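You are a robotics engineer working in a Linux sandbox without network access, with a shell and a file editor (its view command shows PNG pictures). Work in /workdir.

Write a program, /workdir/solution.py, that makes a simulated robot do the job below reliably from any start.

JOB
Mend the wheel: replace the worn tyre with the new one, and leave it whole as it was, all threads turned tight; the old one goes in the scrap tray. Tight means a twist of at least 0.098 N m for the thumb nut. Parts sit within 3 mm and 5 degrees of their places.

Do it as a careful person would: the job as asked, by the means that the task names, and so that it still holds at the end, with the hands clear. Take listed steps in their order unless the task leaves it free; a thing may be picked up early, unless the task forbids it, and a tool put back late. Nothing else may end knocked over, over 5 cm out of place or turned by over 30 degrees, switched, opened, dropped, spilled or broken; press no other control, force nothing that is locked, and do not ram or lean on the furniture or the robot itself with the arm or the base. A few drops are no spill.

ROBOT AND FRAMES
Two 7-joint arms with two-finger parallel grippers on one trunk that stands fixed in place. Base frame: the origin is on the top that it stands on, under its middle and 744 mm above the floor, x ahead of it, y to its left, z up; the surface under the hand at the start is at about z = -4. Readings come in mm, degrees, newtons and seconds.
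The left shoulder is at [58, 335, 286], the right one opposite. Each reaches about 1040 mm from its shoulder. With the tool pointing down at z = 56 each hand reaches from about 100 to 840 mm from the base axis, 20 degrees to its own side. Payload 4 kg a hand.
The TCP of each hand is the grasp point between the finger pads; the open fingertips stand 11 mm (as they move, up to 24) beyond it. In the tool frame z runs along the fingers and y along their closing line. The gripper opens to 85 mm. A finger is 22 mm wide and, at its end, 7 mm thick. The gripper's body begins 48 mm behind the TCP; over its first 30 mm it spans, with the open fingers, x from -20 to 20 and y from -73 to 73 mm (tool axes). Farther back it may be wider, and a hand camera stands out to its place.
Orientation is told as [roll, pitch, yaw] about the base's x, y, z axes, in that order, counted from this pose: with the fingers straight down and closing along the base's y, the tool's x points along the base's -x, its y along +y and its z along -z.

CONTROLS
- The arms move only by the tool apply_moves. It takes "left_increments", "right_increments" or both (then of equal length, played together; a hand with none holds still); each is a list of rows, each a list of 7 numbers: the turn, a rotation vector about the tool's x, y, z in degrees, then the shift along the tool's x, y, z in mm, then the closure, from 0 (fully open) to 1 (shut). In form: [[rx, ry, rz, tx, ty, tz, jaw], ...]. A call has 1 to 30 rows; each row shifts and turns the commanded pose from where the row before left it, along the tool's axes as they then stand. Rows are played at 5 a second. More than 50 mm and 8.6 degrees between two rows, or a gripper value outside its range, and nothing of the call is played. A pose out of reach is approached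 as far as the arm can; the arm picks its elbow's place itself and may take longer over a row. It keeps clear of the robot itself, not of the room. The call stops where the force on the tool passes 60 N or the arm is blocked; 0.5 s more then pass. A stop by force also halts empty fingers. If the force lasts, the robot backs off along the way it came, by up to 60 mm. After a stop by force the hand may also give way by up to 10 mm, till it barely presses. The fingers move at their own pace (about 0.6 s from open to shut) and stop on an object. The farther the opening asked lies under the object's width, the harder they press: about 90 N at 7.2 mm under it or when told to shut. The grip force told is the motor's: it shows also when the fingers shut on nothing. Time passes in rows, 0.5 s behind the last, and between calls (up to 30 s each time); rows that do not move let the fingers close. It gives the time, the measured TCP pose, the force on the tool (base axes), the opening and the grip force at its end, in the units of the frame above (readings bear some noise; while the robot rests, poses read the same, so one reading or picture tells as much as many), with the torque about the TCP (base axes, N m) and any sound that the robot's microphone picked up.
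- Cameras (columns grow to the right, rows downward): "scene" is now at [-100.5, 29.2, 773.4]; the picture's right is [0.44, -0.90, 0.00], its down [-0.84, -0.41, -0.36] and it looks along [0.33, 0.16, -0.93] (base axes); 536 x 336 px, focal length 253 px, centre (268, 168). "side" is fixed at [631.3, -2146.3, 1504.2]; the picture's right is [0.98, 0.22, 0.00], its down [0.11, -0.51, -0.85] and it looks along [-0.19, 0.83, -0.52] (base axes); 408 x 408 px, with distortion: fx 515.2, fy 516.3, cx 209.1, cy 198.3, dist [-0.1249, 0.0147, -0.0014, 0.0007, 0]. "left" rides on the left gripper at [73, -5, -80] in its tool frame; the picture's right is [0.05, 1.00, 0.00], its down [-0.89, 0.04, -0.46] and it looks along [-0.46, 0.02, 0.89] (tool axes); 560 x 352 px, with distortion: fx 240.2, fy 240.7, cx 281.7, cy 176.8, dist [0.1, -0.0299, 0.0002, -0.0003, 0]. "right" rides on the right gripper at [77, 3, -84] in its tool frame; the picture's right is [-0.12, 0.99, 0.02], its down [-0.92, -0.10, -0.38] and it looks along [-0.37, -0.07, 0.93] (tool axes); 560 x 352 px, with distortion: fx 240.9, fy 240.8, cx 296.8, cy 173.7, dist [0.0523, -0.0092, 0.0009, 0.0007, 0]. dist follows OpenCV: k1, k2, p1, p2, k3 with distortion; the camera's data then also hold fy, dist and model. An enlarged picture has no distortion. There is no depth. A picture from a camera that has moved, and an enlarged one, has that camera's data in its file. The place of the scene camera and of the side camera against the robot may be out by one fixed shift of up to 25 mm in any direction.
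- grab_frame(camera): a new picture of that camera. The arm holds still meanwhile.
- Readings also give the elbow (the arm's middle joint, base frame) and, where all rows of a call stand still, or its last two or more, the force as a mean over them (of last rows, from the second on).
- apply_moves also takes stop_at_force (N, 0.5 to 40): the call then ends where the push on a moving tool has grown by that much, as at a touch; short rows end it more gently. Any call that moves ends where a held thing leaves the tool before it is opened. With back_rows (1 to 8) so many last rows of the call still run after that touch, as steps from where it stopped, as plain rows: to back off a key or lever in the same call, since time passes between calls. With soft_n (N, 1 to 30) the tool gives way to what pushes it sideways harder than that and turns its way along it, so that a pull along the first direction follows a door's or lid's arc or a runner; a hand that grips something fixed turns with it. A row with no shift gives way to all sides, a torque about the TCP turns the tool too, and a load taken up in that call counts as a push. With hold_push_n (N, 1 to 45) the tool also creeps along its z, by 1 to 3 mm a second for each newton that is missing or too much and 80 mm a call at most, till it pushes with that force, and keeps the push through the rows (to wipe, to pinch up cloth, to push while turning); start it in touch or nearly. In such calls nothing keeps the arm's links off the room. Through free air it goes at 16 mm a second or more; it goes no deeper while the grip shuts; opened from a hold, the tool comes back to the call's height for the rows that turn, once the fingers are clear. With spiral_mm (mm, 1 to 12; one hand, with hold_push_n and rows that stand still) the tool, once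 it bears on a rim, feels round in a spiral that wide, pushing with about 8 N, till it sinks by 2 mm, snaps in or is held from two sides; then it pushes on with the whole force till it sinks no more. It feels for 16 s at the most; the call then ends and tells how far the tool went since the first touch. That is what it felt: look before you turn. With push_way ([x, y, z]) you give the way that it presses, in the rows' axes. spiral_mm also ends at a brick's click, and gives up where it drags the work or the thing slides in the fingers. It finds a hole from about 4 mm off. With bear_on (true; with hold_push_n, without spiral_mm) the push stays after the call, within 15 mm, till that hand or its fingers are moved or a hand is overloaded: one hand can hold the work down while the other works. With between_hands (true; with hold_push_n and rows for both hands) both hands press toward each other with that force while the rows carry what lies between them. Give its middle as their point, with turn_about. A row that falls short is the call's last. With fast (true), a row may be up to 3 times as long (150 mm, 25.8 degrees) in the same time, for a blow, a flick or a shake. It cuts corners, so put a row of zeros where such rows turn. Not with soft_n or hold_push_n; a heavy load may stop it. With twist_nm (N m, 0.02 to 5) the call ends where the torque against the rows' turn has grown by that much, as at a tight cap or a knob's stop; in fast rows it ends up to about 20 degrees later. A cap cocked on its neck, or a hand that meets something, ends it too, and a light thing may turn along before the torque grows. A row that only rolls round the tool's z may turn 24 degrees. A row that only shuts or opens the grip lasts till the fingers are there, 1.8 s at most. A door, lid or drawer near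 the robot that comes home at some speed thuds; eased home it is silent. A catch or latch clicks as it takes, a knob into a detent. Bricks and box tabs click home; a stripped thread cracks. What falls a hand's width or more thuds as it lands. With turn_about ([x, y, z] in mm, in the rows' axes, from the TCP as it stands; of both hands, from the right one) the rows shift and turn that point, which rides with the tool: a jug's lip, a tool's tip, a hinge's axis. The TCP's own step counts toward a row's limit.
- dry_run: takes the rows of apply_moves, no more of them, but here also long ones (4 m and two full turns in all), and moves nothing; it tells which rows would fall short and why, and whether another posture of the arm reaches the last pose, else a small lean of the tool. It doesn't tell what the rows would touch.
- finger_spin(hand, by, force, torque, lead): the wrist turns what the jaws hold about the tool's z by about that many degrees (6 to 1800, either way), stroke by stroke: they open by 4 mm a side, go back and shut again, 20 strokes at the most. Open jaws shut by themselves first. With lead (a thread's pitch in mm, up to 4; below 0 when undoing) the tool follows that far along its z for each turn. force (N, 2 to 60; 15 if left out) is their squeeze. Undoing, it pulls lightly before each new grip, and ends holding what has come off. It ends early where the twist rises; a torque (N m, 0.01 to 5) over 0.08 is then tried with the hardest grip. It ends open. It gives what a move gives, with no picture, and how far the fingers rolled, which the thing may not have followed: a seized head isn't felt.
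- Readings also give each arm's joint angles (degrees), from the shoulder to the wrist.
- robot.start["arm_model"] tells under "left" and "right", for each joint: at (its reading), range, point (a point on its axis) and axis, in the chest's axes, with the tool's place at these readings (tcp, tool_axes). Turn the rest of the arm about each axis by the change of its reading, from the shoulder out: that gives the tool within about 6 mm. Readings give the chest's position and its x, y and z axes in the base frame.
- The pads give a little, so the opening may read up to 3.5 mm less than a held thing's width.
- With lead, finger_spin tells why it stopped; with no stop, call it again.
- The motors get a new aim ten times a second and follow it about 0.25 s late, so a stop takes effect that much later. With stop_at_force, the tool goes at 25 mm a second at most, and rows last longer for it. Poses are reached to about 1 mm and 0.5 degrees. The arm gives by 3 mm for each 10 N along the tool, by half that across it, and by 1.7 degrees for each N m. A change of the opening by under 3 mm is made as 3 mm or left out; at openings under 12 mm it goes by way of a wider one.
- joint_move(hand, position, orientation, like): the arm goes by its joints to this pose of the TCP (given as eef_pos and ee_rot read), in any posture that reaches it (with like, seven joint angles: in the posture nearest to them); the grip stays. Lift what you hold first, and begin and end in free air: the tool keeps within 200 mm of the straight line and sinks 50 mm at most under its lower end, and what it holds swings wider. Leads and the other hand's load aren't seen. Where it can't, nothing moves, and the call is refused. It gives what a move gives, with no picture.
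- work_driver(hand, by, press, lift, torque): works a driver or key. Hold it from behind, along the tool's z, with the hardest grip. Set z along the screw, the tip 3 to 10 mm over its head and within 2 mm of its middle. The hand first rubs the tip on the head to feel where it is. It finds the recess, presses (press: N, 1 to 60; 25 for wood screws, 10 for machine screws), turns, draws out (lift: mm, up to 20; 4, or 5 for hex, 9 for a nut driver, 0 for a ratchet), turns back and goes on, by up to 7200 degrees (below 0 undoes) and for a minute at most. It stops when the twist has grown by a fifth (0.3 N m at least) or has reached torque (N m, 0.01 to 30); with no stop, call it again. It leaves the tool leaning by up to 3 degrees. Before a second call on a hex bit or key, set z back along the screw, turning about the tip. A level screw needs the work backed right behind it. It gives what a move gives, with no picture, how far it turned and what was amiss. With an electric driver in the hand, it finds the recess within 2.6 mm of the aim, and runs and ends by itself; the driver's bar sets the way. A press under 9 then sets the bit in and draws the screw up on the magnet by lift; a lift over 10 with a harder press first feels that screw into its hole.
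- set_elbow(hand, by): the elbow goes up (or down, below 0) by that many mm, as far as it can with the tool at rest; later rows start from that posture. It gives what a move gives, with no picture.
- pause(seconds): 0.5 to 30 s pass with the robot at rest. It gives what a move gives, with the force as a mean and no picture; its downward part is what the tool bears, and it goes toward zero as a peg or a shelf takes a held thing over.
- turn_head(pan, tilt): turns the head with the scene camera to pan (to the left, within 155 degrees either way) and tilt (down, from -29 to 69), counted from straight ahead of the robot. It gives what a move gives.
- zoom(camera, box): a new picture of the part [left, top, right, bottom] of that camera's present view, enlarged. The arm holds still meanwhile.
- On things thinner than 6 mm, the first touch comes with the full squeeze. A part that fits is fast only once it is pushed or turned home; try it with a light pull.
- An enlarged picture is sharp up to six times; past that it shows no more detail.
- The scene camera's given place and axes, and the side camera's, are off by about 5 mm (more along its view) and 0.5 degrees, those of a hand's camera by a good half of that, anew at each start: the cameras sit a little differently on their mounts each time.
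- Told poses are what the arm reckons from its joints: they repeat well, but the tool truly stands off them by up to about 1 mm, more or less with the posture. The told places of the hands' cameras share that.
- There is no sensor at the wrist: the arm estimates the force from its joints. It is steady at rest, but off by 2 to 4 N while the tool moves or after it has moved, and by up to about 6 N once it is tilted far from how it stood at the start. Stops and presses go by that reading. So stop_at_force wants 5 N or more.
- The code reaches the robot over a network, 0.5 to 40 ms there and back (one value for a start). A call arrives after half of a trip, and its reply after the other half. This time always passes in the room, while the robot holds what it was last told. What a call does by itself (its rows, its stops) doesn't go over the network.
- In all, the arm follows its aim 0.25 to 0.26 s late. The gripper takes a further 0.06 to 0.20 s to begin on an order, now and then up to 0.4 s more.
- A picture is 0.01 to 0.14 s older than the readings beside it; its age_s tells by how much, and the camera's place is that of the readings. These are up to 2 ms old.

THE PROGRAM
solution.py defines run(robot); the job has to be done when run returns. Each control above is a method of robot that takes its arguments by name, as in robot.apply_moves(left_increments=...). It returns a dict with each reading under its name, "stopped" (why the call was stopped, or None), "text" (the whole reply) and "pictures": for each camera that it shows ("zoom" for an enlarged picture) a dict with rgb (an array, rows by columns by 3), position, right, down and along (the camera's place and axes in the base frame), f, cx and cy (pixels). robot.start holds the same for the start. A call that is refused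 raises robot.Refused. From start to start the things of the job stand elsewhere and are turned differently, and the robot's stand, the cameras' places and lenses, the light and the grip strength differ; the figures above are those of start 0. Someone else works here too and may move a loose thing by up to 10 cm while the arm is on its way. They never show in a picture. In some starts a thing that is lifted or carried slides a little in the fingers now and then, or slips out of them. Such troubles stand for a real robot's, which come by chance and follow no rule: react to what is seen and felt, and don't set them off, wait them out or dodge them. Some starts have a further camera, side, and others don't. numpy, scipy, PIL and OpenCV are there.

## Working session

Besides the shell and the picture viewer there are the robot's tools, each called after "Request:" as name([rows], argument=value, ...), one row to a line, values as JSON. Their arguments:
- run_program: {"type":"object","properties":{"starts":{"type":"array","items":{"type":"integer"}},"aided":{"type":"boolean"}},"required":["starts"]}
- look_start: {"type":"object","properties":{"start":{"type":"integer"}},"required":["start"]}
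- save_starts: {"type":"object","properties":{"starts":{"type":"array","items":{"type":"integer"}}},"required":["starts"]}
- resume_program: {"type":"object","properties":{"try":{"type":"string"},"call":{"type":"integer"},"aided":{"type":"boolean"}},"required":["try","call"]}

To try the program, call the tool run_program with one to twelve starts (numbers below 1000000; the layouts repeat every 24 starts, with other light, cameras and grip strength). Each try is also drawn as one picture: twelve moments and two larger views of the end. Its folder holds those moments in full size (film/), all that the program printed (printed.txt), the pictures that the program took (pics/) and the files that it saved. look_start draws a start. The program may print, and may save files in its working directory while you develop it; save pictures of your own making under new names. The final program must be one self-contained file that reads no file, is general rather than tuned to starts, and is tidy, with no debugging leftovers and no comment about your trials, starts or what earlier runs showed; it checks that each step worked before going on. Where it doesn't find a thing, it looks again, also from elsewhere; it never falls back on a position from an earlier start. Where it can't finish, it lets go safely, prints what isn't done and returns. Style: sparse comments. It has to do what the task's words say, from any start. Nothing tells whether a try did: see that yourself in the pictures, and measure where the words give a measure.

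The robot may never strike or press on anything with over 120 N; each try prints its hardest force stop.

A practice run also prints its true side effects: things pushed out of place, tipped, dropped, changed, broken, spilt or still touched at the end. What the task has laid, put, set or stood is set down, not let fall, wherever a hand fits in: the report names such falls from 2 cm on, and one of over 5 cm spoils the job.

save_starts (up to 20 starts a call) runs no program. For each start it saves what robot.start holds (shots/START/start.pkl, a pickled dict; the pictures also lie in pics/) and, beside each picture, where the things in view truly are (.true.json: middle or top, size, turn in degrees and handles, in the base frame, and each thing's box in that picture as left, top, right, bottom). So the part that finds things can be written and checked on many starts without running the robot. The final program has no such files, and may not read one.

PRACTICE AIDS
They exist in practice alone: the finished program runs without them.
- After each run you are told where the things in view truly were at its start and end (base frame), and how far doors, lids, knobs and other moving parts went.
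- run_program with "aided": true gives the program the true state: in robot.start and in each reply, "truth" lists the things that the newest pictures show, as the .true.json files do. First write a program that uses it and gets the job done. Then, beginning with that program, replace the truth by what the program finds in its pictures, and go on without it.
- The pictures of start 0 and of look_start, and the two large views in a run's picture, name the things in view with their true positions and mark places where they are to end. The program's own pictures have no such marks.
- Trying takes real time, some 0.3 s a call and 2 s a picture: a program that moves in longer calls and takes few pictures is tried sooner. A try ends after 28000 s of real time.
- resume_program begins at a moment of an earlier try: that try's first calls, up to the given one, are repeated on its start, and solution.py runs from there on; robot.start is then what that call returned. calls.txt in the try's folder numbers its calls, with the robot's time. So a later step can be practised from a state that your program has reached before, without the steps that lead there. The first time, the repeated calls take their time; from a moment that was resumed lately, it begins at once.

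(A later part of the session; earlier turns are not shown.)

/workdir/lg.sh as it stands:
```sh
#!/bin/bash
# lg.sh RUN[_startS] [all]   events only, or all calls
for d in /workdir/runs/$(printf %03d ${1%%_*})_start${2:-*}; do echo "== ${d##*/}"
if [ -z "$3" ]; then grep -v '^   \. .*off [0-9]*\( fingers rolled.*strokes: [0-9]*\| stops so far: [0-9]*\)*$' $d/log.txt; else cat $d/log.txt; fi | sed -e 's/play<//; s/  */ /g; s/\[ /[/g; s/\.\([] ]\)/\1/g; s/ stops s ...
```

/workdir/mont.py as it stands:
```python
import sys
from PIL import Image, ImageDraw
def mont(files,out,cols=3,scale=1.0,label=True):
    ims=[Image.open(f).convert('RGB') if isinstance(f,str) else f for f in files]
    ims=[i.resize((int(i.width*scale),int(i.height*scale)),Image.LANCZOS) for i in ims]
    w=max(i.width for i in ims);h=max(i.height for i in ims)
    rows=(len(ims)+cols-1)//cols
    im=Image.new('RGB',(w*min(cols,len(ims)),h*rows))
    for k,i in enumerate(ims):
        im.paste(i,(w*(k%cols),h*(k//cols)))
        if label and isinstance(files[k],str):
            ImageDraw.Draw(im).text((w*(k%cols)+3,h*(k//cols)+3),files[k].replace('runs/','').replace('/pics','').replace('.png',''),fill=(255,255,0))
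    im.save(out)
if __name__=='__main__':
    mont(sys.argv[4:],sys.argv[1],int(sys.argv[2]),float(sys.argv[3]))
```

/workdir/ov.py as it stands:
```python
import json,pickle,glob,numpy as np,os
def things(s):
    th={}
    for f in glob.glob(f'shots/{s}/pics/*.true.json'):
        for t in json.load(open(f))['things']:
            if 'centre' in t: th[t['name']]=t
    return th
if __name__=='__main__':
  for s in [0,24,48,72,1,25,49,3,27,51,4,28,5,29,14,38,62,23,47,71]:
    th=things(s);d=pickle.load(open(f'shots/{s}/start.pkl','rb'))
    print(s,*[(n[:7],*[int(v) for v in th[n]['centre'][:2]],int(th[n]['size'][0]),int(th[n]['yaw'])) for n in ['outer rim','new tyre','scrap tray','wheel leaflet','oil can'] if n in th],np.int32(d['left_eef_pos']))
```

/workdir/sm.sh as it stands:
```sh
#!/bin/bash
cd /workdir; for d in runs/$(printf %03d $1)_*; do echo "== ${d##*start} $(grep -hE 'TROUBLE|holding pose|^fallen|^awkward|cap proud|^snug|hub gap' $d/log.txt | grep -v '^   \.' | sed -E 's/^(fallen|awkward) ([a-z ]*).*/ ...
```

```bash
cd /workdir && ./sm.sh 43; W=190 ./lg.sh 43 2028 | cut -c1-190 | head -120
```

```text
== 2028 gap 0.33;holding pose 9.07 [ 127.7 -167. 65.5] 0.0 -21.0;gap 0.93;!worn tyre does not go down into the tray;!scrap tray could not be made out;fallen; 63.1  pop 
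== 2029 gap 0.98;snug True 1.7 179.0 38.8;cap proud -0.2 snap; 63.1 70.56 62.97  pop snap 
== 2030 gap 1.44;!spacer is no longer where it was;snug True 1.5 142.0 55.2;cap proud -0.4 snap; 63.1 70.58 63.24  pop snap 
== 2031 gap 1.01;snug True 1.3 170.0 61.4;cap proud 0.0 snap; 63.1 70.44 63.5  pop snap 
== 2032 gap 1.11;!thumb nut is no longer where it was;snug True 0.2 175.0 89.6;cap proud 0.0 snap; 63.1 70.97 61.88  pop snap 
== 2033 !rim slipped out of the fingers;fallen;gap 0.07;holding pose 12.41 [ 35.6 -182.6 67.1] 0.0 -14.0;gap 1.27;!outer rim does not go onto the axle;snug True 0.2 66.0 54.0;!axle cap is not in its seat;fallen;awkward;!axle cap is no longer where it was;fallen;awkward;!axle cap is no longer where it was;fallen;awkward;!axle cap is no longer where it was;fallen;awkward;!axle cap is no longer where it was;fallen;awkward;!axle cap is no longer where it was;fallen;awkward;!axle cap is no longer where it was;fallen;awkward;!axle cap is no longer where it was;fallen;awkward;!axle cap is no longer where it was;fallen;awkward;!axle cap is no longer where it was;fallen;awkward;!axle cap is no longer where it was;fallen;awkward;!axle cap is no longer where it was; 63.1 69.76 63.36  pop thud 
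== 2034 gap 0.94;fallen;awkward;!spacer lies out of reach;fallen;snug True 0.7 -143.0 37.6;cap proud 0.0 snap; 63.1 71.85 62.85  pop snap 
== 2035 gap 1.1;!new tyre is no longer where it was;snug True 1.5 -116.0 43.7;cap proud -0.1 snap; 63.1 71.68 63.33  pop snap 
== 2036 gap 1.05;snug True 1.3 -175.0 46.9;cap proud 0.2 snap; 63.1 71.54 63.09  pop snap 
== 2037 gap 1.08;snug True 1.4 169.0 45.3;cap proud -0.7 snap; 63.1 69.09 63.07  pop snap 
== 2038 gap 0.96;!tyre slipped out of the fingers;fallen;snug True 1.3 -38.0 36.6;cap proud 0.0 snap; 63.1 69.55 62.3  pop snap 
== 2039 gap 0.89;snug True 0.3 66.0 84.3;cap proud -0.3 snap; 63.1 71.52 63.3  pop snap 
== 043_start2028
STEP find the wheel, the new tyre and the tray call 0 real 0
spot new tyre [152.5 83.1 -6.4] 0.78 ERR[-7.5 2.1 -3.1] tilt 0.0/0
spot scrap tray [509.8 -728.9 -6.4] 0.7 ERR[330.8 -212.9 -3.4] tilt 0.0/0
chart [160.7 -155.9 26 ] [240 492 678 642] [array([541., -183]), array([102., -585]), array([273., -488])]
route left [474 403 339 190 0]
route right [484 -236 355 72 0] [372 -40 355 126 0] [236 -56 205 198 0]
route right [428 -96 339 -180 0] [456 -404 339 -180 0] [316 -684 339 -234 0] [270 -694 339 -240 0]
route left [372 32 245 -180 0] [186 -156 245 -170 0]
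wheel [160.7 -164.1 37.8] 0.95 26.52 -0.25
route left [161 -164 192 -410 0]
  29 l 55.6 call<raise_elbow<drive [160.5 -164 190.9] -50 F [-0.5 0 0.4] op 85.3 0.0 left OOR: row 1
wheel [158.9 -169.3 34.3] 0.91 26.27 0.15
route left [160 -164 213 -50 0] [184 -169 213 70 0] [184 -169 213 70 0]
wheel [164.2 -167.2 35.5] 0.95 26.42 0.06
route left [184 -169 213 70 0] [164 -167 213 190 0] [164 -167 174 190 0]
  35 l 66.7 call<raise_elbow<drive [165 -167.2 213.3] -170 F [-0.5 0.9 -0.1] op 85.3 0.0 left OOR: row 1
wheel [159.2 -164.7 33.9] 0.93 26.48 0.02
adjust [4.9 2.8 -0 0 -0.1 -0 160.3 -167 22.9] 1006 0.35
route left [164 -167 174 -170 0] [160 -167 174 -170 0] [160 -167 153 -170 0]
  42 l 74.1 move<probe [160.2 -167.1 142.2] -170 F [-0.1 -0.5 3.9] op 0.0 76.9 @11: TOUCH
  43 l 75.7 move<probe [160.1 -167.1 142.2] -170 F [-1.6 -0.4 2.8] op 0.0 77.9 @5: TOUCH
cap touch 5.44
helper [-5 -2.8 -3.6] 0.92
head error [11.5 0.9 -9.2] 0.91
spot new tyre [180.6 80.8 -5.6] 1.0 -
spot scrap tray [507.1 -720.3 -5.6] 0.69 -
chart [160.3 -167 28.3] [228 492 648 648] [array([534., -84]), array([166., -499])]
STEP pull off the axle cap call 46 real 66
hold axle cap left 0.0 [0 0 26.8] True
route left [160 -167 158 -170 0] [160 -167 158 -170 0] [160 -167 152 -170 0]
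examine axle cap [0.3 0.2 0 ] 0.91 ERR[-0.4 0.2 -0.4] tilt 0.0/0
  56 l 91.6 move<draw_off [160.4 -167.1 154.3] -170 F [-1 0.2 -0.5] op 19.2 88.1 heard: pop
route left [161 -167 155 -170 0] [292 -161 155 -170 0] [292 -161 49 -170 0]
grasp axle cap [-1.2 0.1 0 ] 0.91 [-1.4 0.1 0 ] 0.91 ERR[-0.2 0.3 -0 ] tilt 0.6/1
  66 l 101.2 move<probe [293.1 -161.1 23.1] -170 F [-0.1 0.2 2.2] op 19.2 87.5 @8: TOUCH
  67 l 102.7 move<probe [293 -161 23.1] -170 F [-0.5 1.2 1.5] op 19.2 87.5 @5: TOUCH
set down axle cap [-0.2 -0.2 1.5] True
STEP undo the thumb nut call 70 real 93
route left [293 -161 145 -170 0] [160 -167 145 -260 0] [160 -167 145 -260 0]
nut height 63.1 0.65 ERR[-0.7 -0 -0.8] tilt 0.0/0 0.4
route left [161 -167 145 145 0] [274 -89 145 182 0] [274 -89 47 182 0]
grasp thumb nut [0.5 0.1 -0 ] 0.83 [0.5 0.1 -0 ] 0.81 ERR[0.2 0.3 0.4] tilt 0.4/0
  159 l 451.6 move<probe [273.7 -88.8 21.9] -178 F [-0.2 -0.1 1.9] op 31.2 40.4 @8: TOUCH
  160 l 453.1 move<probe [273.9 -88.8 21.9] -178 F [-0.5 0.2 2.1] op 31.2 41.1 @5: TOUCH
set down thumb nut [0.2 0.1 2.5] True
STEP take off the spacer call 163 real 383
hold spacer left 0.0 [0 0 25.1] True
route left [274 -89 145 -178 0] [160 -167 145 -178 0] [160 -167 145 -178 0]
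examine spacer [0.5 -0.3 0 ] 0.8 ERR[-0.2 -0.3 -0.4] tilt 0.0/0
route left [161 -167 145 -178 0] [202 -53 145 -118 0] [202 -53 47 -118 0]
grasp spacer [-0.4 0.1 0 ] 0.9 [-0.8 -0 0 ] 0.98 ERR[-0.6 -0.3 -0.3] tilt 0.8/0
  183 l 477.3 move<probe [202.6 -52.5 20.6] -118 F [-0.8 0 3.3] op 25.2 53.7 @7: TOUCH
  184 l 478.7 move<probe [202.8 -52.8 20.6] -118 F [-0.7 0.3 3.7] op 25.2 53.5 @4: TOUCH
set down spacer [0.5 0 1.4] True
STEP take off the outer rim call 187 real 411
hold outer rim left 0.0 [0 0 53.2] True
route left [203 -53 144 -118 0] [160 -167 144 -118 0] [160 -167 144 -118 0]
examine outer rim [-0.2 0.1 0 ] 0.85 ERR[-0.9 0 -1 ] tilt 0.0/0
route left [160 -167 193 -118 0] [256 -323 193 -118 0] [256 -323 76 -118 0]
grasp outer rim [-0.6 -0.1 0 ] 0.88 [-0.6 -0.1 0 ] 0.85 ERR[-0.7 -0.3 -1.6] tilt 0.1/0
set down outer rim [0.9 -0.7 -0.6] True
STEP put the worn tyre in the scrap tray call 209 real 459
hold worn tyre right 0.0 [0 62.9 36.3] True
route left [474 403 339 -170 0]
route right [400 -600 162 126 0] [344 -208 145 126 0] [199 -117 145 143 0]
examine worn tyre [2 0.6 0 ] 0.78 ERR[2.3 0.5 -1.8] tilt 0.0/0
hub gap 3518 0.33
holding pose 9.07 [127.7 -167 65.5] 0.0 -21.0
route left [316 144 339 -252 -21] [148 88 339 -270 -21] [120 60 339 -288 -21] [64 -52 339 -324 -21] [92 -167 159 -360 -21]
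  231 l 549.9 call<raise_elbow<drive [92.3 -166.9 159.1] 0 F [-1.8 -0.9 0.5] op 0.0 69.9 left OOR: row 1
  233 l 556.6 move<probe [124.8 -167.5 66.6] 0 F [-1 -1 3.1] op 0.0 69.8 @10: TOUCH
  234 l 558.4 move<probe [124.9 -167.3 66.3] 0 F [-0.6 -0.1 2.4] op 0.0 69.7 @6: TOUCH
route left [64 -24 339 54 -21] [120 88 339 90 -21] [344 172 339 108 -21] [474 403 339 190 0]
  242 l 576.3 call<raise_elbow<drive [473 402 339.9] -170 F [-1.6 -0.3 1.5] op 0.0 69.7 left OOR: row 1
hub gap 3818 0.93
route right [372 -264 177 126 0] [372 -376 177 198 0] [372 -432 177 198 0] [469 -671 116 218 0]
spot scrap tray none
tray edges [1.5 7.6 -0.3] 0.42
grasp worn tyre [1 -1.3 -0 ] 0.43 [3.9 -3.9 -0.1] 0.8 ERR[0.1 2.9 0.2] tilt 4.0/4
route right [469 -671 116 -142 -3] [465 -673 116 -135 -3] [465 -673 77 -135 -3]
grasp worn tyre [0.2 0.1 0 ] 0.33 [1.3 1.5 0.1] 0.51 ERR[1.6 3.3 -9.6] tilt 11.0/18
  256 r 595.5 move<probe [476.2 -677.4 90.4] -135 F [3.2 0.6 1.1] op 27.3 85.3 @4: TOUCH
  257 r 600.2 move<probe [476.9 -677.1 69.5] -135 F [0 0.8 2 ] op 27.3 85.1 @21: TOUCH
  258 r 601.7 move<probe [476.8 -676.9 69.3] -135 F [0.7 0.6 1.9] op 27.3 85.3 @5: TOUCH
set down worn tyre [7.1 -4.7 32.2] True
TROUBLE the worn tyre does not go down into the tray
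route right [372 -348 255 -162 -10] [372 -236 255 -198 -10] [260 212 115 -144 -10] [281 255 59 -128 -10]
grasp worn tyre [-1.2 0.8 0.2] 0.33 [1.4 1.1 -6.5] 0.47 ERR[-0.4 0.8 -10.5] tilt 1.3/14
  269 r 632.6 move<probe [288.2 249.7 39.5] -128 F [0.6 2.1 1.3] op 26.5 78.5 @15: TOUCH
  270 r 634.2 move<probe [288.2 249.8 39.6] -128 F [1.9 1.7 2.1] op 26.5 78.5 @5: TOUCH
set down worn tyre [6.1 -4.2 6.5] False
examine worn tyre [-0.3 5 0 ] 0.84 ERR[0 1.4 -1.7] tilt 0.3/0
route right [344 -376 144 -108 -10] [400 -432 144 -72 -10] [400 -488 144 -72 -10] [509 -713 144 -98 0]
spot scrap tray none
spot scrap tray [237.3 -521.7 -5.6] 0.59 ERR[58.3 -5.7 -2 ] tilt 0.0/0
route right [509 -713 144 -98 0] [362 -497 144 -158 0] [362 -497 144 -158 0]
spot scrap tray none
TROUBLE the scrap tray could not be made out
route right [362 -497 144 -158 0] [362 -497 144 -158 0] [362 -497 144 -158 0]
spot scrap tray none
spot scrap tray [236.7 -522.1 -5.6] 0.55 ERR[57.7 -6.1 -2 ] tilt 0.0/0
route right [362 -497 144 -158 0] [362 -497 144 -158 0] [362 -497 144 -158 0]
spot scrap tray none
TROUBLE the scrap tray could not be made out
route right [362 -497 144 -158 0] [362 -497 144 -158 0] [362 -497 144 -158 0]
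spot scrap tray none
spot scrap tray [236.9 -522.3 -5.6] 0.53 ERR[57.9 -6.3 -2 ] tilt 0.0/0
route right [362 -497 144 -158 0] [362 -497 144 -158 0] [362 -497 144 -158 0]
spot scrap tray none
TROUBLE the scrap tray could not be made out
route right [362 -497 144 -158 0] [362 -497 144 -158 0] [362 -497 144 -158 0]
spot scrap tray none
spot scrap tray [237 -522.5 -5.6] 0.53 ERR[58 -6.5 -2 ] tilt 0.0/0
route right [362 -497 144 -158 0] [362 -497 144 -158 0] [362 -497 144 -158 0]
spot scrap tray [172.9 -511.5 -5.6] 0.63 ERR[-6.1 4.5 -2 ] tilt 0.0/0
route right [362 -497 162 -158 0] [334 212 162 -158 0] [334 212 144 -158 0]
fallen worn tyre [334.3 219.5 -5.8] 0.81 [334.3 219.3 -5.6] 0.9 ERR[0.3 3.3 -1.7] tilt 0.0/0
hold worn tyre left 0.0 [0 -62.9 36.3] False
route right [344 -376 144 -180 0] [372 -404 144 -198 0] [344 -656 339 -216 0] [270 -694 339 -240 0]
```

View /workdir/runs/043_start2028/film.png

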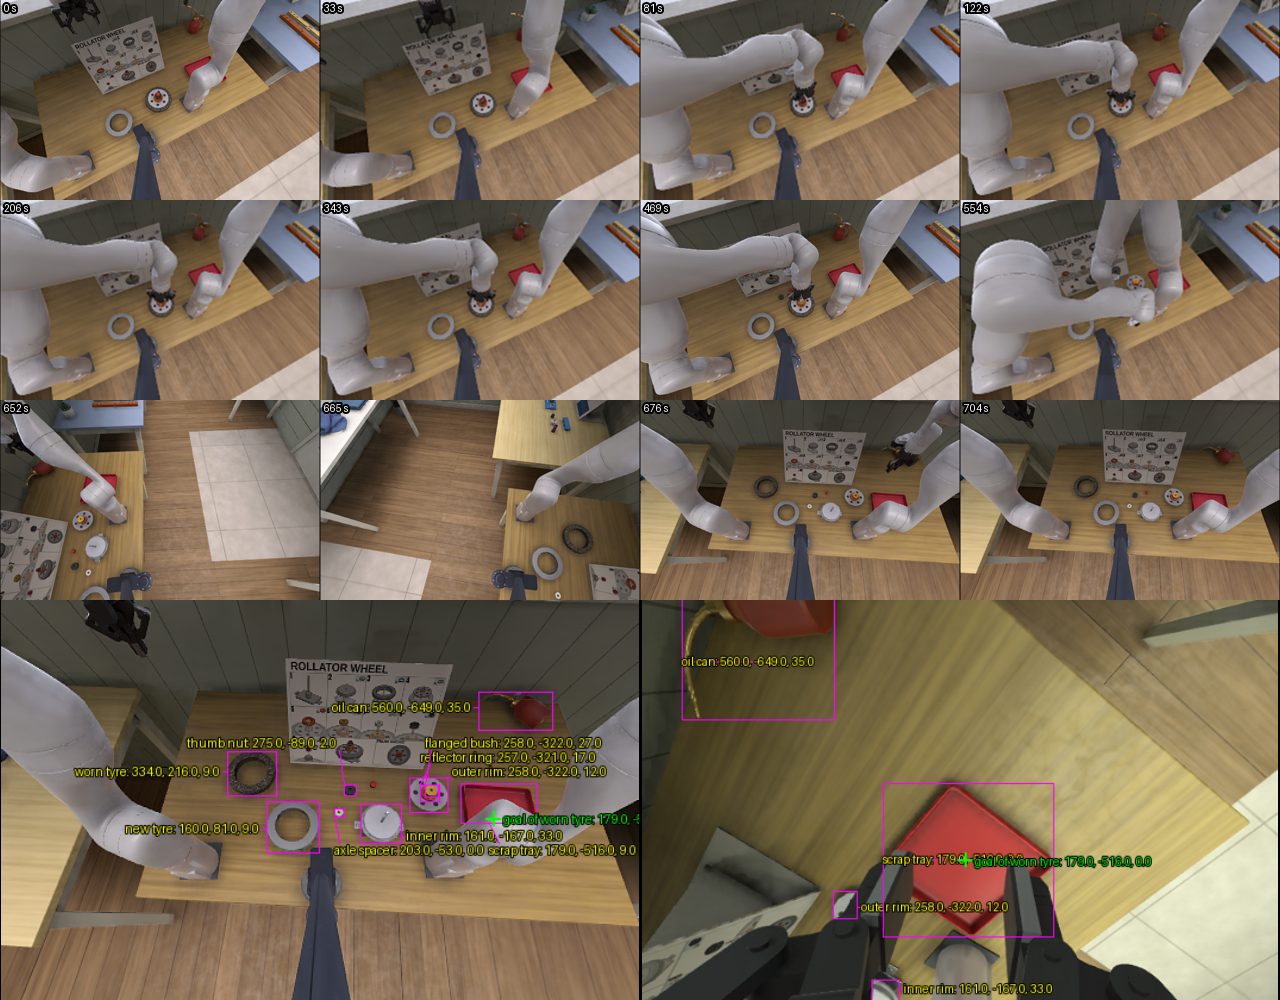

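```bash
cd /workdir && cat src/15_dev.py; cat devlib.py | head -60; ls shots | tr '\n' ' '; ls runs | awk -F_ '{print $1}' | uniq -c | tr '\n' ' '; du -sh runs; df -h . | tail -1; nproc
```

```text
import pickle, time, sys  # dev
_logf = None  # dev
_t0 = time.time()  # dev
def log(*a):  # dev
    global _logf  # dev
    if _logf is None: _logf = open("log.txt", "w")  # dev
    with np.printoptions(precision=1, suppress=True, linewidth=200):  # dev
        print(*[round(float(x), 2) if isinstance(x, (float, np.floating)) else x for x in a], file=_logf, flush=True)  # dev
def log_reply(arm):  # dev
    r = arm.reply  # dev
    extra = [l for l in r["text"].split("\n") if not l.startswith(("left_", "right_", "chest", "head", "t:")) and "joints allow" not in l]  # dev
    who = "<".join(sys._getframe(k).f_code.co_name for k in (3, 4, 5) if _depth() > k)  # dev
    log("   .", _calls[0], arm.side[0], r["t"], who, arm.tcp, round(yaw_of(arm.axes)), "F", arm.force, "op", arm.opening, arm.squeeze, "q", arm.joints.round().astype(int), "off", round(length(posture(arm.side, arm.tcp, arm.axes)[1] - arm.joint_points()[3])), *[e.replace("the force on the tool changed by as much as was asked; the commanded pose now lies on the row's line, as far along as the tool got", "TOUCH") for e in extra])  # dev
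def _depth():  # dev
    f, n = sys._getframe(1), 0  # dev
    while f: f, n = f.f_back, n + 1  # dev
    return n  # dev
_calls = [0]  # dev
_truth = {}  # dev
class Spy:  # dev
    def __init__(self, robot): self._r = robot; self.start = robot.start; self.Refused = robot.Refused; self.note(robot.start)  # dev
    def note(self, r):  # dev
        if r.get("pictures"): _truth.update({t["name"]: dict(t, call=_calls[0]) for t in r.get("truth") or [] if "centre" in t})  # dev
    def __getattr__(self, n):  # dev
        def f(**k):  # dev
            _calls[0] += 1  # dev
            r = getattr(self._r, n)(**k); self.note(r)  # dev
            return r  # dev
        return f  # dev
def dump(name, **k):  # dev
    for v in list(k.values()) + list(k.get("views", [])):  # dev
        if isinstance(v, View): v.blurred = {}  # dev
    def pack(v):  # dev
        if isinstance(v, View): return ("View", dict(v.__dict__, rgb=cv2.imencode(".png", v.rgb.astype(np.uint8))[1], open=cv2.imencode(".png", v.open)[1]))  # dev
        if isinstance(v, Pose): return ("Pose", v.__dict__)  # dev
        if isinstance(v, list): return [pack(x) for x in v]  # dev
        return v  # dev
    with open(f"d{_calls[0]:04d}_{name.replace(' ', '_')}.pkl", "wb") as f: pickle.dump({a: pack(b) for a, b in k.items()}, f)  # dev
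def off(thing, pose=None):  # dev
    t = _truth.get({"spacer": "axle spacer"}.get(thing.name, thing.name))  # dev
    if not t or t["call"] < _calls[0] - 1: return "-"  # dev
    p = pose or thing.pose  # dev
    c = p.place(UP * (15.5 * thing.shape.scale if thing.kind == "rim" else thing.shape.height / 2))  # dev
    return f"ERR{(c - t['centre']).round(1)} tilt {p.tilt():.1f}/{t.get('tilt')}"  # dev
def keep(what, view, thing, prior, seen):  # dev
    dump(what + "_" + thing.name, view=view, shape=thing.shape.__dict__, prior=prior, seen=seen, truth=dict(_truth))  # dev
def flat(o, memo):  # dev
    if isinstance(o, Spy): return ("@robot",)  # dev
    if type(o).__name__ in ("Repair", "Arm", "Thing", "Shape", "Pose", "View", "Bench", "Block", "Drum"):  # dev
        if id(o) in memo: return ("@ref", id(o))  # dev
        memo.add(id(o)); d = dict(o.__dict__)  # dev
        if isinstance(o, View): d.update(rgb=o.rgb.astype(np.uint8), blurred={})  # dev
        if isinstance(o, Arm): d.update(reply=None)  # dev
        return ("@obj", id(o), type(o).__name__, {k: flat(v, memo) for k, v in d.items()})  # dev
    if isinstance(o, (list, set)): return ("@" + type(o).__name__, [flat(v, memo) for v in o])  # dev
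    return o  # dev
def unflat(o, memo, robot):  # dev
    if not (isinstance(o, tuple) and o and isinstance(o[0], str) and o[0][0] == "@"): return o  # dev
    if o[0] == "@robot": return robot  # dev
    if o[0] == "@ref": return memo[o[1]]  # dev
    if o[0] != "@obj": return (list if o[0] == "@list" else set)(unflat(v, memo, robot) for v in o[1])  # dev
    x = memo[o[1]] = object.__new__(globals()[o[2]])  # dev
    x.__dict__.update({k: unflat(v, memo, robot) for k, v in o[3].items()})  # dev
    if o[2] == "View": x.rgb = x.rgb.astype(np.float32)  # dev
    return x  # dev
def save_state(repair, k):  # dev
    import gzip  # dev
    with gzip.open(f"state{k:02d}.pkl.gz", "wb", 1) as f: pickle.dump((k, _calls[0], flat(repair, set())), f)  # dev
def load_state(robot, path=None):  # dev
    import gzip, base64  # dev
    k, _calls[0], o = pickle.loads(gzip.decompress(open(path, "rb").read() if path else base64.b64decode(RESUME)))  # dev
    repair = unflat(o, {}, robot)  # dev
    return repair, repair.steps()[k:]  # dev
import glob,json,os,sys,pickle
import numpy as np
from PIL import Image
np.set_printoptions(precision=2,suppress=True,linewidth=170)
for _f in sorted(glob.glob('/workdir/src/*.py')):
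    exec(compile(open(_f).read(),_f,'exec'))
from mont import mont
def load(f):
    p=json.load(open(f[:-3]+'json'));p['rgb']=np.array(Image.open(f).convert('RGB'));return p
def pics(run,pat='*'):
    return sorted(glob.glob(f'/workdir/runs/{run:03d}_*/pics/{pat}.png'),key=lambda f:(int(os.path.basename(f).split('_')[0]),f))
def draw(v,pts,k=2,col=(0,255,0),im=None):
    if im is None: im=cv2.resize(v.rgb.astype(np.uint8),None,fx=k,fy=k,interpolation=cv2.INTER_CUBIC)
    for u in v.project(pts).reshape(-1,2):
        x,y=np.round((u+.5)*k-.5).astype(int)
        if 0<=x<im.shape[1] and 0<=y<im.shape[0]: im[y,x]=col
    return im
SHOTS=sorted(int(os.path.basename(d)) for d in glob.glob('/workdir/shots/*'))
from ov import things
def start(s): return pickle.load(open(f'/workdir/shots/{s}/start.pkl','rb'))
def log(*a):
    with np.printoptions(precision=1, suppress=True, linewidth=200):
        if VERBOSE: print(*[round(float(x), 2) if isinstance(x, (float, np.floating)) else x for x in a])
def log_reply(a): pass
VERBOSE=False
def undump(f):
    d=pickle.load(open(f,'rb'))
    for k,v in d.items():
        if isinstance(v,tuple) and v[0] in('View','Pose'):
            o=object.__new__(globals()[v[0]]);o.__dict__.update(v[1]);d[k]=o
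            if v[0]=='View': o.rgb=cv2.imdecode(o.rgb,1).astype(np.float32);o.open=cv2.imdecode(o.open,0)
    if 'shape' in d: o=object.__new__(Shape);o.__dict__.update(d['shape']);d['shape']=o
    return d
def overlay(v,sh,p,label=''):
    im=v.rgb.astype(np.uint8).copy();im[v.open==0]//=2
    pts,px,n,_=outline(v,sh,p)
    if len(pts):
        o,f=nearest_edges(v,px,n,3)
        for u,ok in zip(px,f&(abs(o)<1)): cv2.circle(im,tuple(np.round(u).astype(int).tolist()),1,(0,255,0) if ok else (255,0,255),-1)
    cv2.putText(im,f'{label} {p.support:.2f}',(4,16),0,.5,(255,255,0),1);return Image.fromarray(im)
class Still:
    "a robot that only hands out a saved picture"
    class Refused(Exception): pass
    def grab_frame(s,camera): return {'pictures':{camera:s.picture}}
def revive(run,step):
    rb=Still();return load_state(rb,f'/workdir/runs/{run}/state{step:02d}.pkl.gz')[0]
0 1 10 11 12 13 14 15 16 17 18 19 2 20 21 22 23 24 25 27 28 29 3 31 33 34 38 39 4 41 42 44 47 48 49 5 51 6 62 7 71 72 8 9       1 003       1 004       1 005       1 006       1 007       1 008       1 009       1 010       1 011       1 013       4 014       2 015       1 016       4 017      12 018       1 019       1 020       3 021       3 022       2 023      12 024       1 025       1 026       1 027       1 028       1 029       1 030       1 031       1 032       1 033       1 034      12 035      12 036       1 037       1 038       1 039       1 040       1 041      12 042      12 043 4.7G	runs
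/dev/vda        252G  6.3G   75G   8% /
2
```

```bash
cd /workdir && W=190 ./lg.sh 43 2033 | sed -n '/STEP refit the outer rim/,$p' | grep -v '^route' | head -100; cat t10.py | head -40
```

```text
STEP refit the outer rim call 342 real 731
spot outer rim [236.3 -339.1 -4 ] 0.8 ERR[0.3 -2.1 -2.3] tilt 0.0/0
hold outer rim left 0.0 [0 0 53.4] True
examine outer rim [-2.5 -0.1 0 ] 0.86 ERR[-2.2 -2.2 -2.3] tilt 0.0/0
grasp outer rim [-0.4 0.3 0 ] 0.84 [-0.4 0.4 0 ] 0.85 ERR[-3.5 -1.8 -2.1] tilt 0.6/0
  363 l 743.9 move<probe [65.2 -181.9 164.6] -160 F [0.4 1.9 1.9] op 32.6 78.7 @9: TOUCH
spiral outer rim -2.5
  365 l 753.0 thread_on<mount [61.3 -181.6 133 ] -160 F [-0.3 0.8 -3.8] op 32.6 78.7 the left tool went since the first touch: [-3.7, 0.2, -31.7] @5: it sank and bears again, or is held from
  366 l 754.3 move<probe [61.2 -181.5 133.3] -160 F [0.3 3.2 -0.9] op 32.6 78.3 @4: TOUCH
mount outer rim [-4.1 0.7 34.1]
grasp outer rim [0.3 -0.1 -0 ] 0.83 [0.3 -0.1 -0 ] 0.88 ERR[-2.8 -1.5 -2.4] tilt 2.4/2
spiral outer rim -2.2
  373 l 769.0 thread_on<mount [61.5 -181.4 135.3] -160 F [-0.3 0.9 2 ] op 32.6 77.6 the left tool went since the first touch: [-4.2, 1.5, -29.3] @5: it sank and bears again, or is held from 
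  374 l 770.2 move<probe [61.4 -181.5 135.2] -160 F [-0.7 0.8 2.2] op 32.6 78.2 @4: TOUCH
mount outer rim [-4.1 0.7 36 ]
grasp outer rim [-0.1 -0.2 -0 ] 0.87 [-0.1 -0.1 -0 ] 0.86 ERR[-3.2 -2.1 -2.1] tilt 2.8/2
spiral outer rim -2.59
  380 l 784.2 thread_on<mount [61.3 -181.6 135.2] -160 F [-0.5 0.9 1.4] op 32.6 77.5 the left tool went since the first touch: [-4.1, 0.9, -29.4] @5: it sank and bears again, or is held from
  381 l 785.4 move<probe [61.3 -181.6 135.2] -160 F [-0.4 0.5 1.2] op 32.6 78.1 @4: TOUCH
mount outer rim [-4.2 0.6 36 ]
TROUBLE the outer rim does not go onto the axle
grasp outer rim [0.1 -0.1 0 ] 0.73 [0.7 0.1 0 ] 0.84 ERR[-3.2 -1.7 -2.7] tilt 1.2/2
  391 l 797.6 move<probe [197.3 -50.7 50.1] -160 F [-1.1 1.7 1.4] op 32.6 77.9 @9: TOUCH
  392 l 799.1 move<probe [197.4 -50.7 50 ] -160 F [-0.3 1.2 0.8] op 32.6 78.2 @4: TOUCH
set down outer rim [0.2 0 -0.3] True
spot outer rim [199.4 -50.6 -4 ] 0.83 ERR[-1.6 -1.6 -2.3] tilt 0.0/0
hold outer rim left 0.0 [0 0 53.4] True
examine outer rim [-0.9 1.2 0 ] 0.88 ERR[-2.5 -0.4 -2.3] tilt 0.0/0
grasp outer rim [-0.9 0.3 0 ] 0.87 [-1 0.3 0 ] 0.82 ERR[-2.9 -1.2 -2.2] tilt 0.4/0
spiral outer rim -2.01
  417 l 830.2 thread_on<mount [62.1 -181.6 135.2] -162 F [-0.8 1.3 1.2] op 32.6 78.3 the left tool went since the first touch: [-3.8, 0.4, -29.6] @5: it sank and bears again, or is held from
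  418 l 831.4 move<probe [62.1 -181.6 135.2] -162 F [-0.7 1.1 1.1] op 32.6 79.2 @3: TOUCH
mount outer rim [-3.4 0.6 36.4]
grasp outer rim [-0.1 0.1 0 ] 0.75 [0.5 -0 -0 ] 0.86 ERR[-3.1 -1.6 -2 ] tilt 2.4/2
spiral outer rim -2.11
  428 l 848.5 thread_on<mount [62.2 -181.8 134.2] -162 F [0.2 1.2 -2.4] op 32.6 79.0 the left tool went since the first touch: [-3.9, 0.9, -30.4] @5: it sank and bears again, or is held from
  429 l 851.5 move<probe [62.8 -182 99.8] -162 F [1.1 -0.2 -6.1] op 32.6 79.4 @12: TOUCH
mount outer rim [-3.3 0.3 1.3]
examine outer rim [-0.9 -0.3 0 ] 0.93 ERR[-1.7 -1.8 -0.9] tilt 0.5/0
STEP refit the spacer call 434 real 967
spot spacer [198.6 -195 -4 ] 0.92 ERR[-1.4 -2 -2 ] tilt 0.0/0
hold spacer left 0.0 [0 0 25] True
examine spacer [-1.9 0.3 0 ] 0.99 ERR[-3.3 -1.7 -2 ] tilt 0.0/0
  451 l 876.0 call<raise_elbow<drive [203.6 -136 154.4] 36 F [0.6 1.3 -1.8] op 23.5 45.3 left OOR: row 1
  453 l 880.5 call<raise_elbow<drive [65.4 -183.2 154.3] -53 F [0.8 -0.3 -0.6] op 23.5 44.1 left OOR: row 1
grasp spacer [-1.4 0.1 -0 ] 0.78 [-1.7 0.3 -0.1] 0.93 ERR[1.5 -4.4 -3.9] tilt 1.6/0
spiral spacer -3.72
  458 l 890.9 thread_on<mount [67.1 -183.8 110.1] -53 F [-0.3 1.3 1.8] op 23.5 45.3 the left tool went since the first touch: [2.6, -2.0, -26.5] @5: it sank and bears again, or is held from 
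mount spacer [3.1 -2.5 -1.7]
examine spacer [0.6 0.3 0 ] 0.73 ERR[-0 -1.2 -0.1] tilt 0.1/0
STEP refit the thumb nut call 463 real 1012
spot thumb nut [-55.1 -250.7 -4 ] 0.89 ERR[-0.1 -2.7 -2.5] tilt 0.0/0
hold thumb nut left 0.0 [0 0 25] True
examine thumb nut [2 2 0] 0.85 ERR[1.9 -0.7 -2.5] tilt 0.0/0
grasp thumb nut [-1.2 0.2 0 ] 0.68 [-1.3 0.3 0 ] 0.7 ERR[2 -3.4 -2.3] tilt 0.7/0
  483 l 916.8 move<probe [64.2 -182 137.6] -53 F [-0.6 1.9 0.5] op 31.3 36.2 @8: TOUCH
  484 l 918.5 move<probe [64.2 -182.1 137.6] -53 F [-0.5 2.1 0.5] op 31.3 36.0 @4: TOUCH
spiral thumb nut -2.21
  485 l 922.2 thread_on<mount [66.3 -184.2 124.7] -53 F [0.6 2.1 1.5] op 30.9 35.7 the left tool went since the first touch: [2.1, -1.9, -13.0] @5: it sank and bears again, or is held from t
mount thumb nut [1.6 -2.3 -2.7]
examine thumb nut [0.3 -0.9 0 ] 0.79 ERR[-0.3 -2.5 0.4] tilt 0.1/0
STEP tighten the thumb nut call 490 real 1041
  495 l 937.3 call<raise_elbow<drive [65.6 -182.7 148.7] -165 F [-0.3 1.6 -0.9] op 47.3 0.1 left OOR: row 1
nut height 69.76 0.82 ERR[-0.6 -1.6 0.4] tilt 0.0/0 1.97
  546 l 1165.5 call<spin_nut<tighten_nut [64.3 -181.7 119.9] 154 F [0.3 0 1 ] op 49.3 0.0 fingers rolled: 64.0 strokes: 3 stopped: the twist at the wrist rose to the torque asked for
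nut height 63.36 0.78 ERR[-0.6 -1.6 -0.1] tilt 0.0/0 1.97
  556 l 1175.8 snug_nut<tighten_nut [65.2 -181.9 118.9] -165 F [-1.7 1.5 -0.9] op 33.3 54.0 @4: the torque grew by the amount asked; the commanded pose is now the measured one
snug True 0.2 66.0 54.0
STEP refit the axle cap call 558 real 1246
spot axle cap [181.1 -250 -4 ] 0.99 ERR[-1.9 -2 -2.5] tilt 0.0/0
hold axle cap left 0.0 [0 0 26.8] True
examine axle cap [-2.5 0.9 0.2] 0.95 ERR[-4.5 -1.1 -2.3] tilt 0.0/0
grasp axle cap [-0 0.1 0 ] 0.93 [-0 0.2 0 ] 0.93 ERR[-2.4 -3.9 -2.2] tilt 0.0/0
mount axle cap [-0.1 -0.9 1.7]
examine axle cap [2.1 1.9 0 ] 0.22 ERR[-4.5 -47.8 45.8] tilt 1.0/90
TROUBLE the axle cap is not in its seat
examine axle cap [-2.7 -1.5 0 ] 0.36 ERR[-9.4 -51.1 42.1] tilt 0.9/90
examine axle cap [-1.2 -0.3 1.4] 0.31 ERR[-8.1 -49.9 47.2] tilt 2.1/90
spot axle cap none
fallen axle cap [-28.7 -198.3 7.6] 0.86 [-26.7 -198.6 9.1] 0.65 ERR[-91.8 -64 -64.5] tilt 110.3/90
fallen axle cap [-27.7 -157 8.2] 0.81 [-26.6 -158.2 9.8] 0.83 ERR[-91.9 -26.9 -64.2] tilt 113.1/90
fallen axle cap [11.3 -174.3 66.3] 0.81 [11.3 -172.8 65.2] 0.68 ERR[-67.5 -38.5 -2.9] tilt 67.0/90
fallen axle cap [-14.1 -180.6 7.3] 0.8 [-13.5 -182 8 ] 0.63 ERR[-92.4 -49.3 -60.1] tilt 67.9/90
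awkward axle cap -19.52 left 0.0 [8.1 -0.1 14.5] [-0.9 0 0.4] 345.0
hold axle cap left 0.0 [8.1 -0.1 14.5] False
  601 l 1221.1 call<raise_elbow<drive [-19.1 -160.1 343.3] -15 F [1.2 1.7 -0.7] op 38.8 0.0 left OOR: row 1
examine axle cap [2.7 -1.5 0 ] 0.15 ERR[-89.3 -28.5 -64.2] tilt 113.3/90
TROUBLE the axle cap is no longer where it was
fallen axle cap [-24.6 -159.5 53.4] 0.88 [-27.8 -156.7 52.1] 0.46 -
fallen axle cap [-7.8 -202.1 65 ] 0.83 [-7.4 -203.3 64 ] 0.67 -
fallen axle cap [5.8 -206.5 66.3] 0.82 [5.6 -206.8 65.9] 0.63 -
fallen axle cap [-25.9 -176.1 50.4] 0.79 [-27.6 -174.7 55.2] 0.54 -
awkward axle cap 9.5 left -12.0 [-7.7 -0.1 22.3] [0.9 0 -0.5] 200.0
hold axle cap left -12.0 [-7.7 -0.1 22.3] False
  615 l 1237.8 call<raise_elbow<drive [3.8 -199.8 116.8] -160 F [0.8 1.4 -0.9] op 38.8 0.0 left OOR: row 1
examine axle cap [2.6 -1.2 0 ] 0.1 -
TROUBLE the axle cap is no longer where it was
fallen axle cap [3.6 -213 71.9] 0.97 [3.2 -212.8 70.5] 0.48 -
fallen axle cap [-3.9 -174.1 68.7] 0.92 [-3.5 -173.3 70.3] 0.54 -
fallen axle cap [-3.9 -189.4 73.5] 0.91 [-4.4 -188.5 70.9] 0.64 -
"planning only: a kinematic robot and true vision, on the layouts of the saved shots"
from devlib import *
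import time,traceback
class Kin:
    class Refused(Exception): pass
    def __init__(s,st): s.start=st;s.r=dict(st,stopped=None,text='');s.held={}
    def apply_moves(s,**k):
        side='left' if 'left_increments' in k else 'right';r=s.r=dict(s.r)
        p=np.array(r[side+'_eef_pos']);A=Rotation.from_euler('xyz',r[side+'_ee_rot'],degrees=True).as_matrix()@TOOL_DOWN
        for row in k[side+'_increments']: p,A=p+A@row[3:6],A@turn(row[:3])
        r[side+'_eef_pos']=p;r[side+'_ee_rot']=Rotation.from_matrix(A@TOOL_DOWN).as_euler('xyz',degrees=True)
        r[side+'_opening']=85*(1-row[6]);r[side+'_gripper_force']=50;r[side+'_joint angles']=posture(side,p,A)[0];r['t']+=.2*len(k[side+'_increments'])+.5
        return r
    def __getattr__(s,n): return lambda **k:s.r
Arm.clasp=lambda s,w,f:(s.jaws(w-2),True)[1]
Drum.bore=-np.inf
class Plan(Repair):
    def face(s,p): return s.overviews[3]
    def hand_view(s,*a): return None
    def spot(s,t,*a): return True
    def examine(s,arm,t,pose,*a): return Pose(pose.at,pose.axes,1)
    def check_grasp(s,*a): return True
    def on_wheel(s,t): return False
    def hub_is_down(s,a): return True
    def let_go(s,arm,t,z): arm.release(gape(t));arm.move(at_height(arm.aim,z))
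    def probe(s,arm,z,force=9,step=3): arm.move(at_height(arm.aim,z+5*(force==7)))
slow=[];_route=Space.route
def route(*a):
    t=time.time();r=_route(*a);slow.append((round(time.time()-t,1),round(float(a[0].path_room(r))) if r is not None else -99));return r
Space.route=route
def trial(path,seed):
    s=int(path.split('start')[1].split('/')[0]);slow.clear()
    rb=Kin(start(s%24));r,_=load_state(rb,path);r.__class__=Plan
    for a in r.arms: rb.r.update({a.side+'_eef_pos':a.tcp,a.side+'_ee_rot':Rotation.from_matrix(a.axes@TOOL_DOWN).as_euler('xyz',degrees=True)});a.reply=rb.r
    fresh=Repair(rb)
    for o,n in [(r,fresh)]+list(zip(r.arms+r.things,fresh.arms+fresh.things)):
        for k,v in n.__dict__.items(): o.__dict__.setdefault(k,v)
    rng=np.random.default_rng(seed);moved=''
    if seed:
        t=(r.new,r.tray)[seed%3==0]
```

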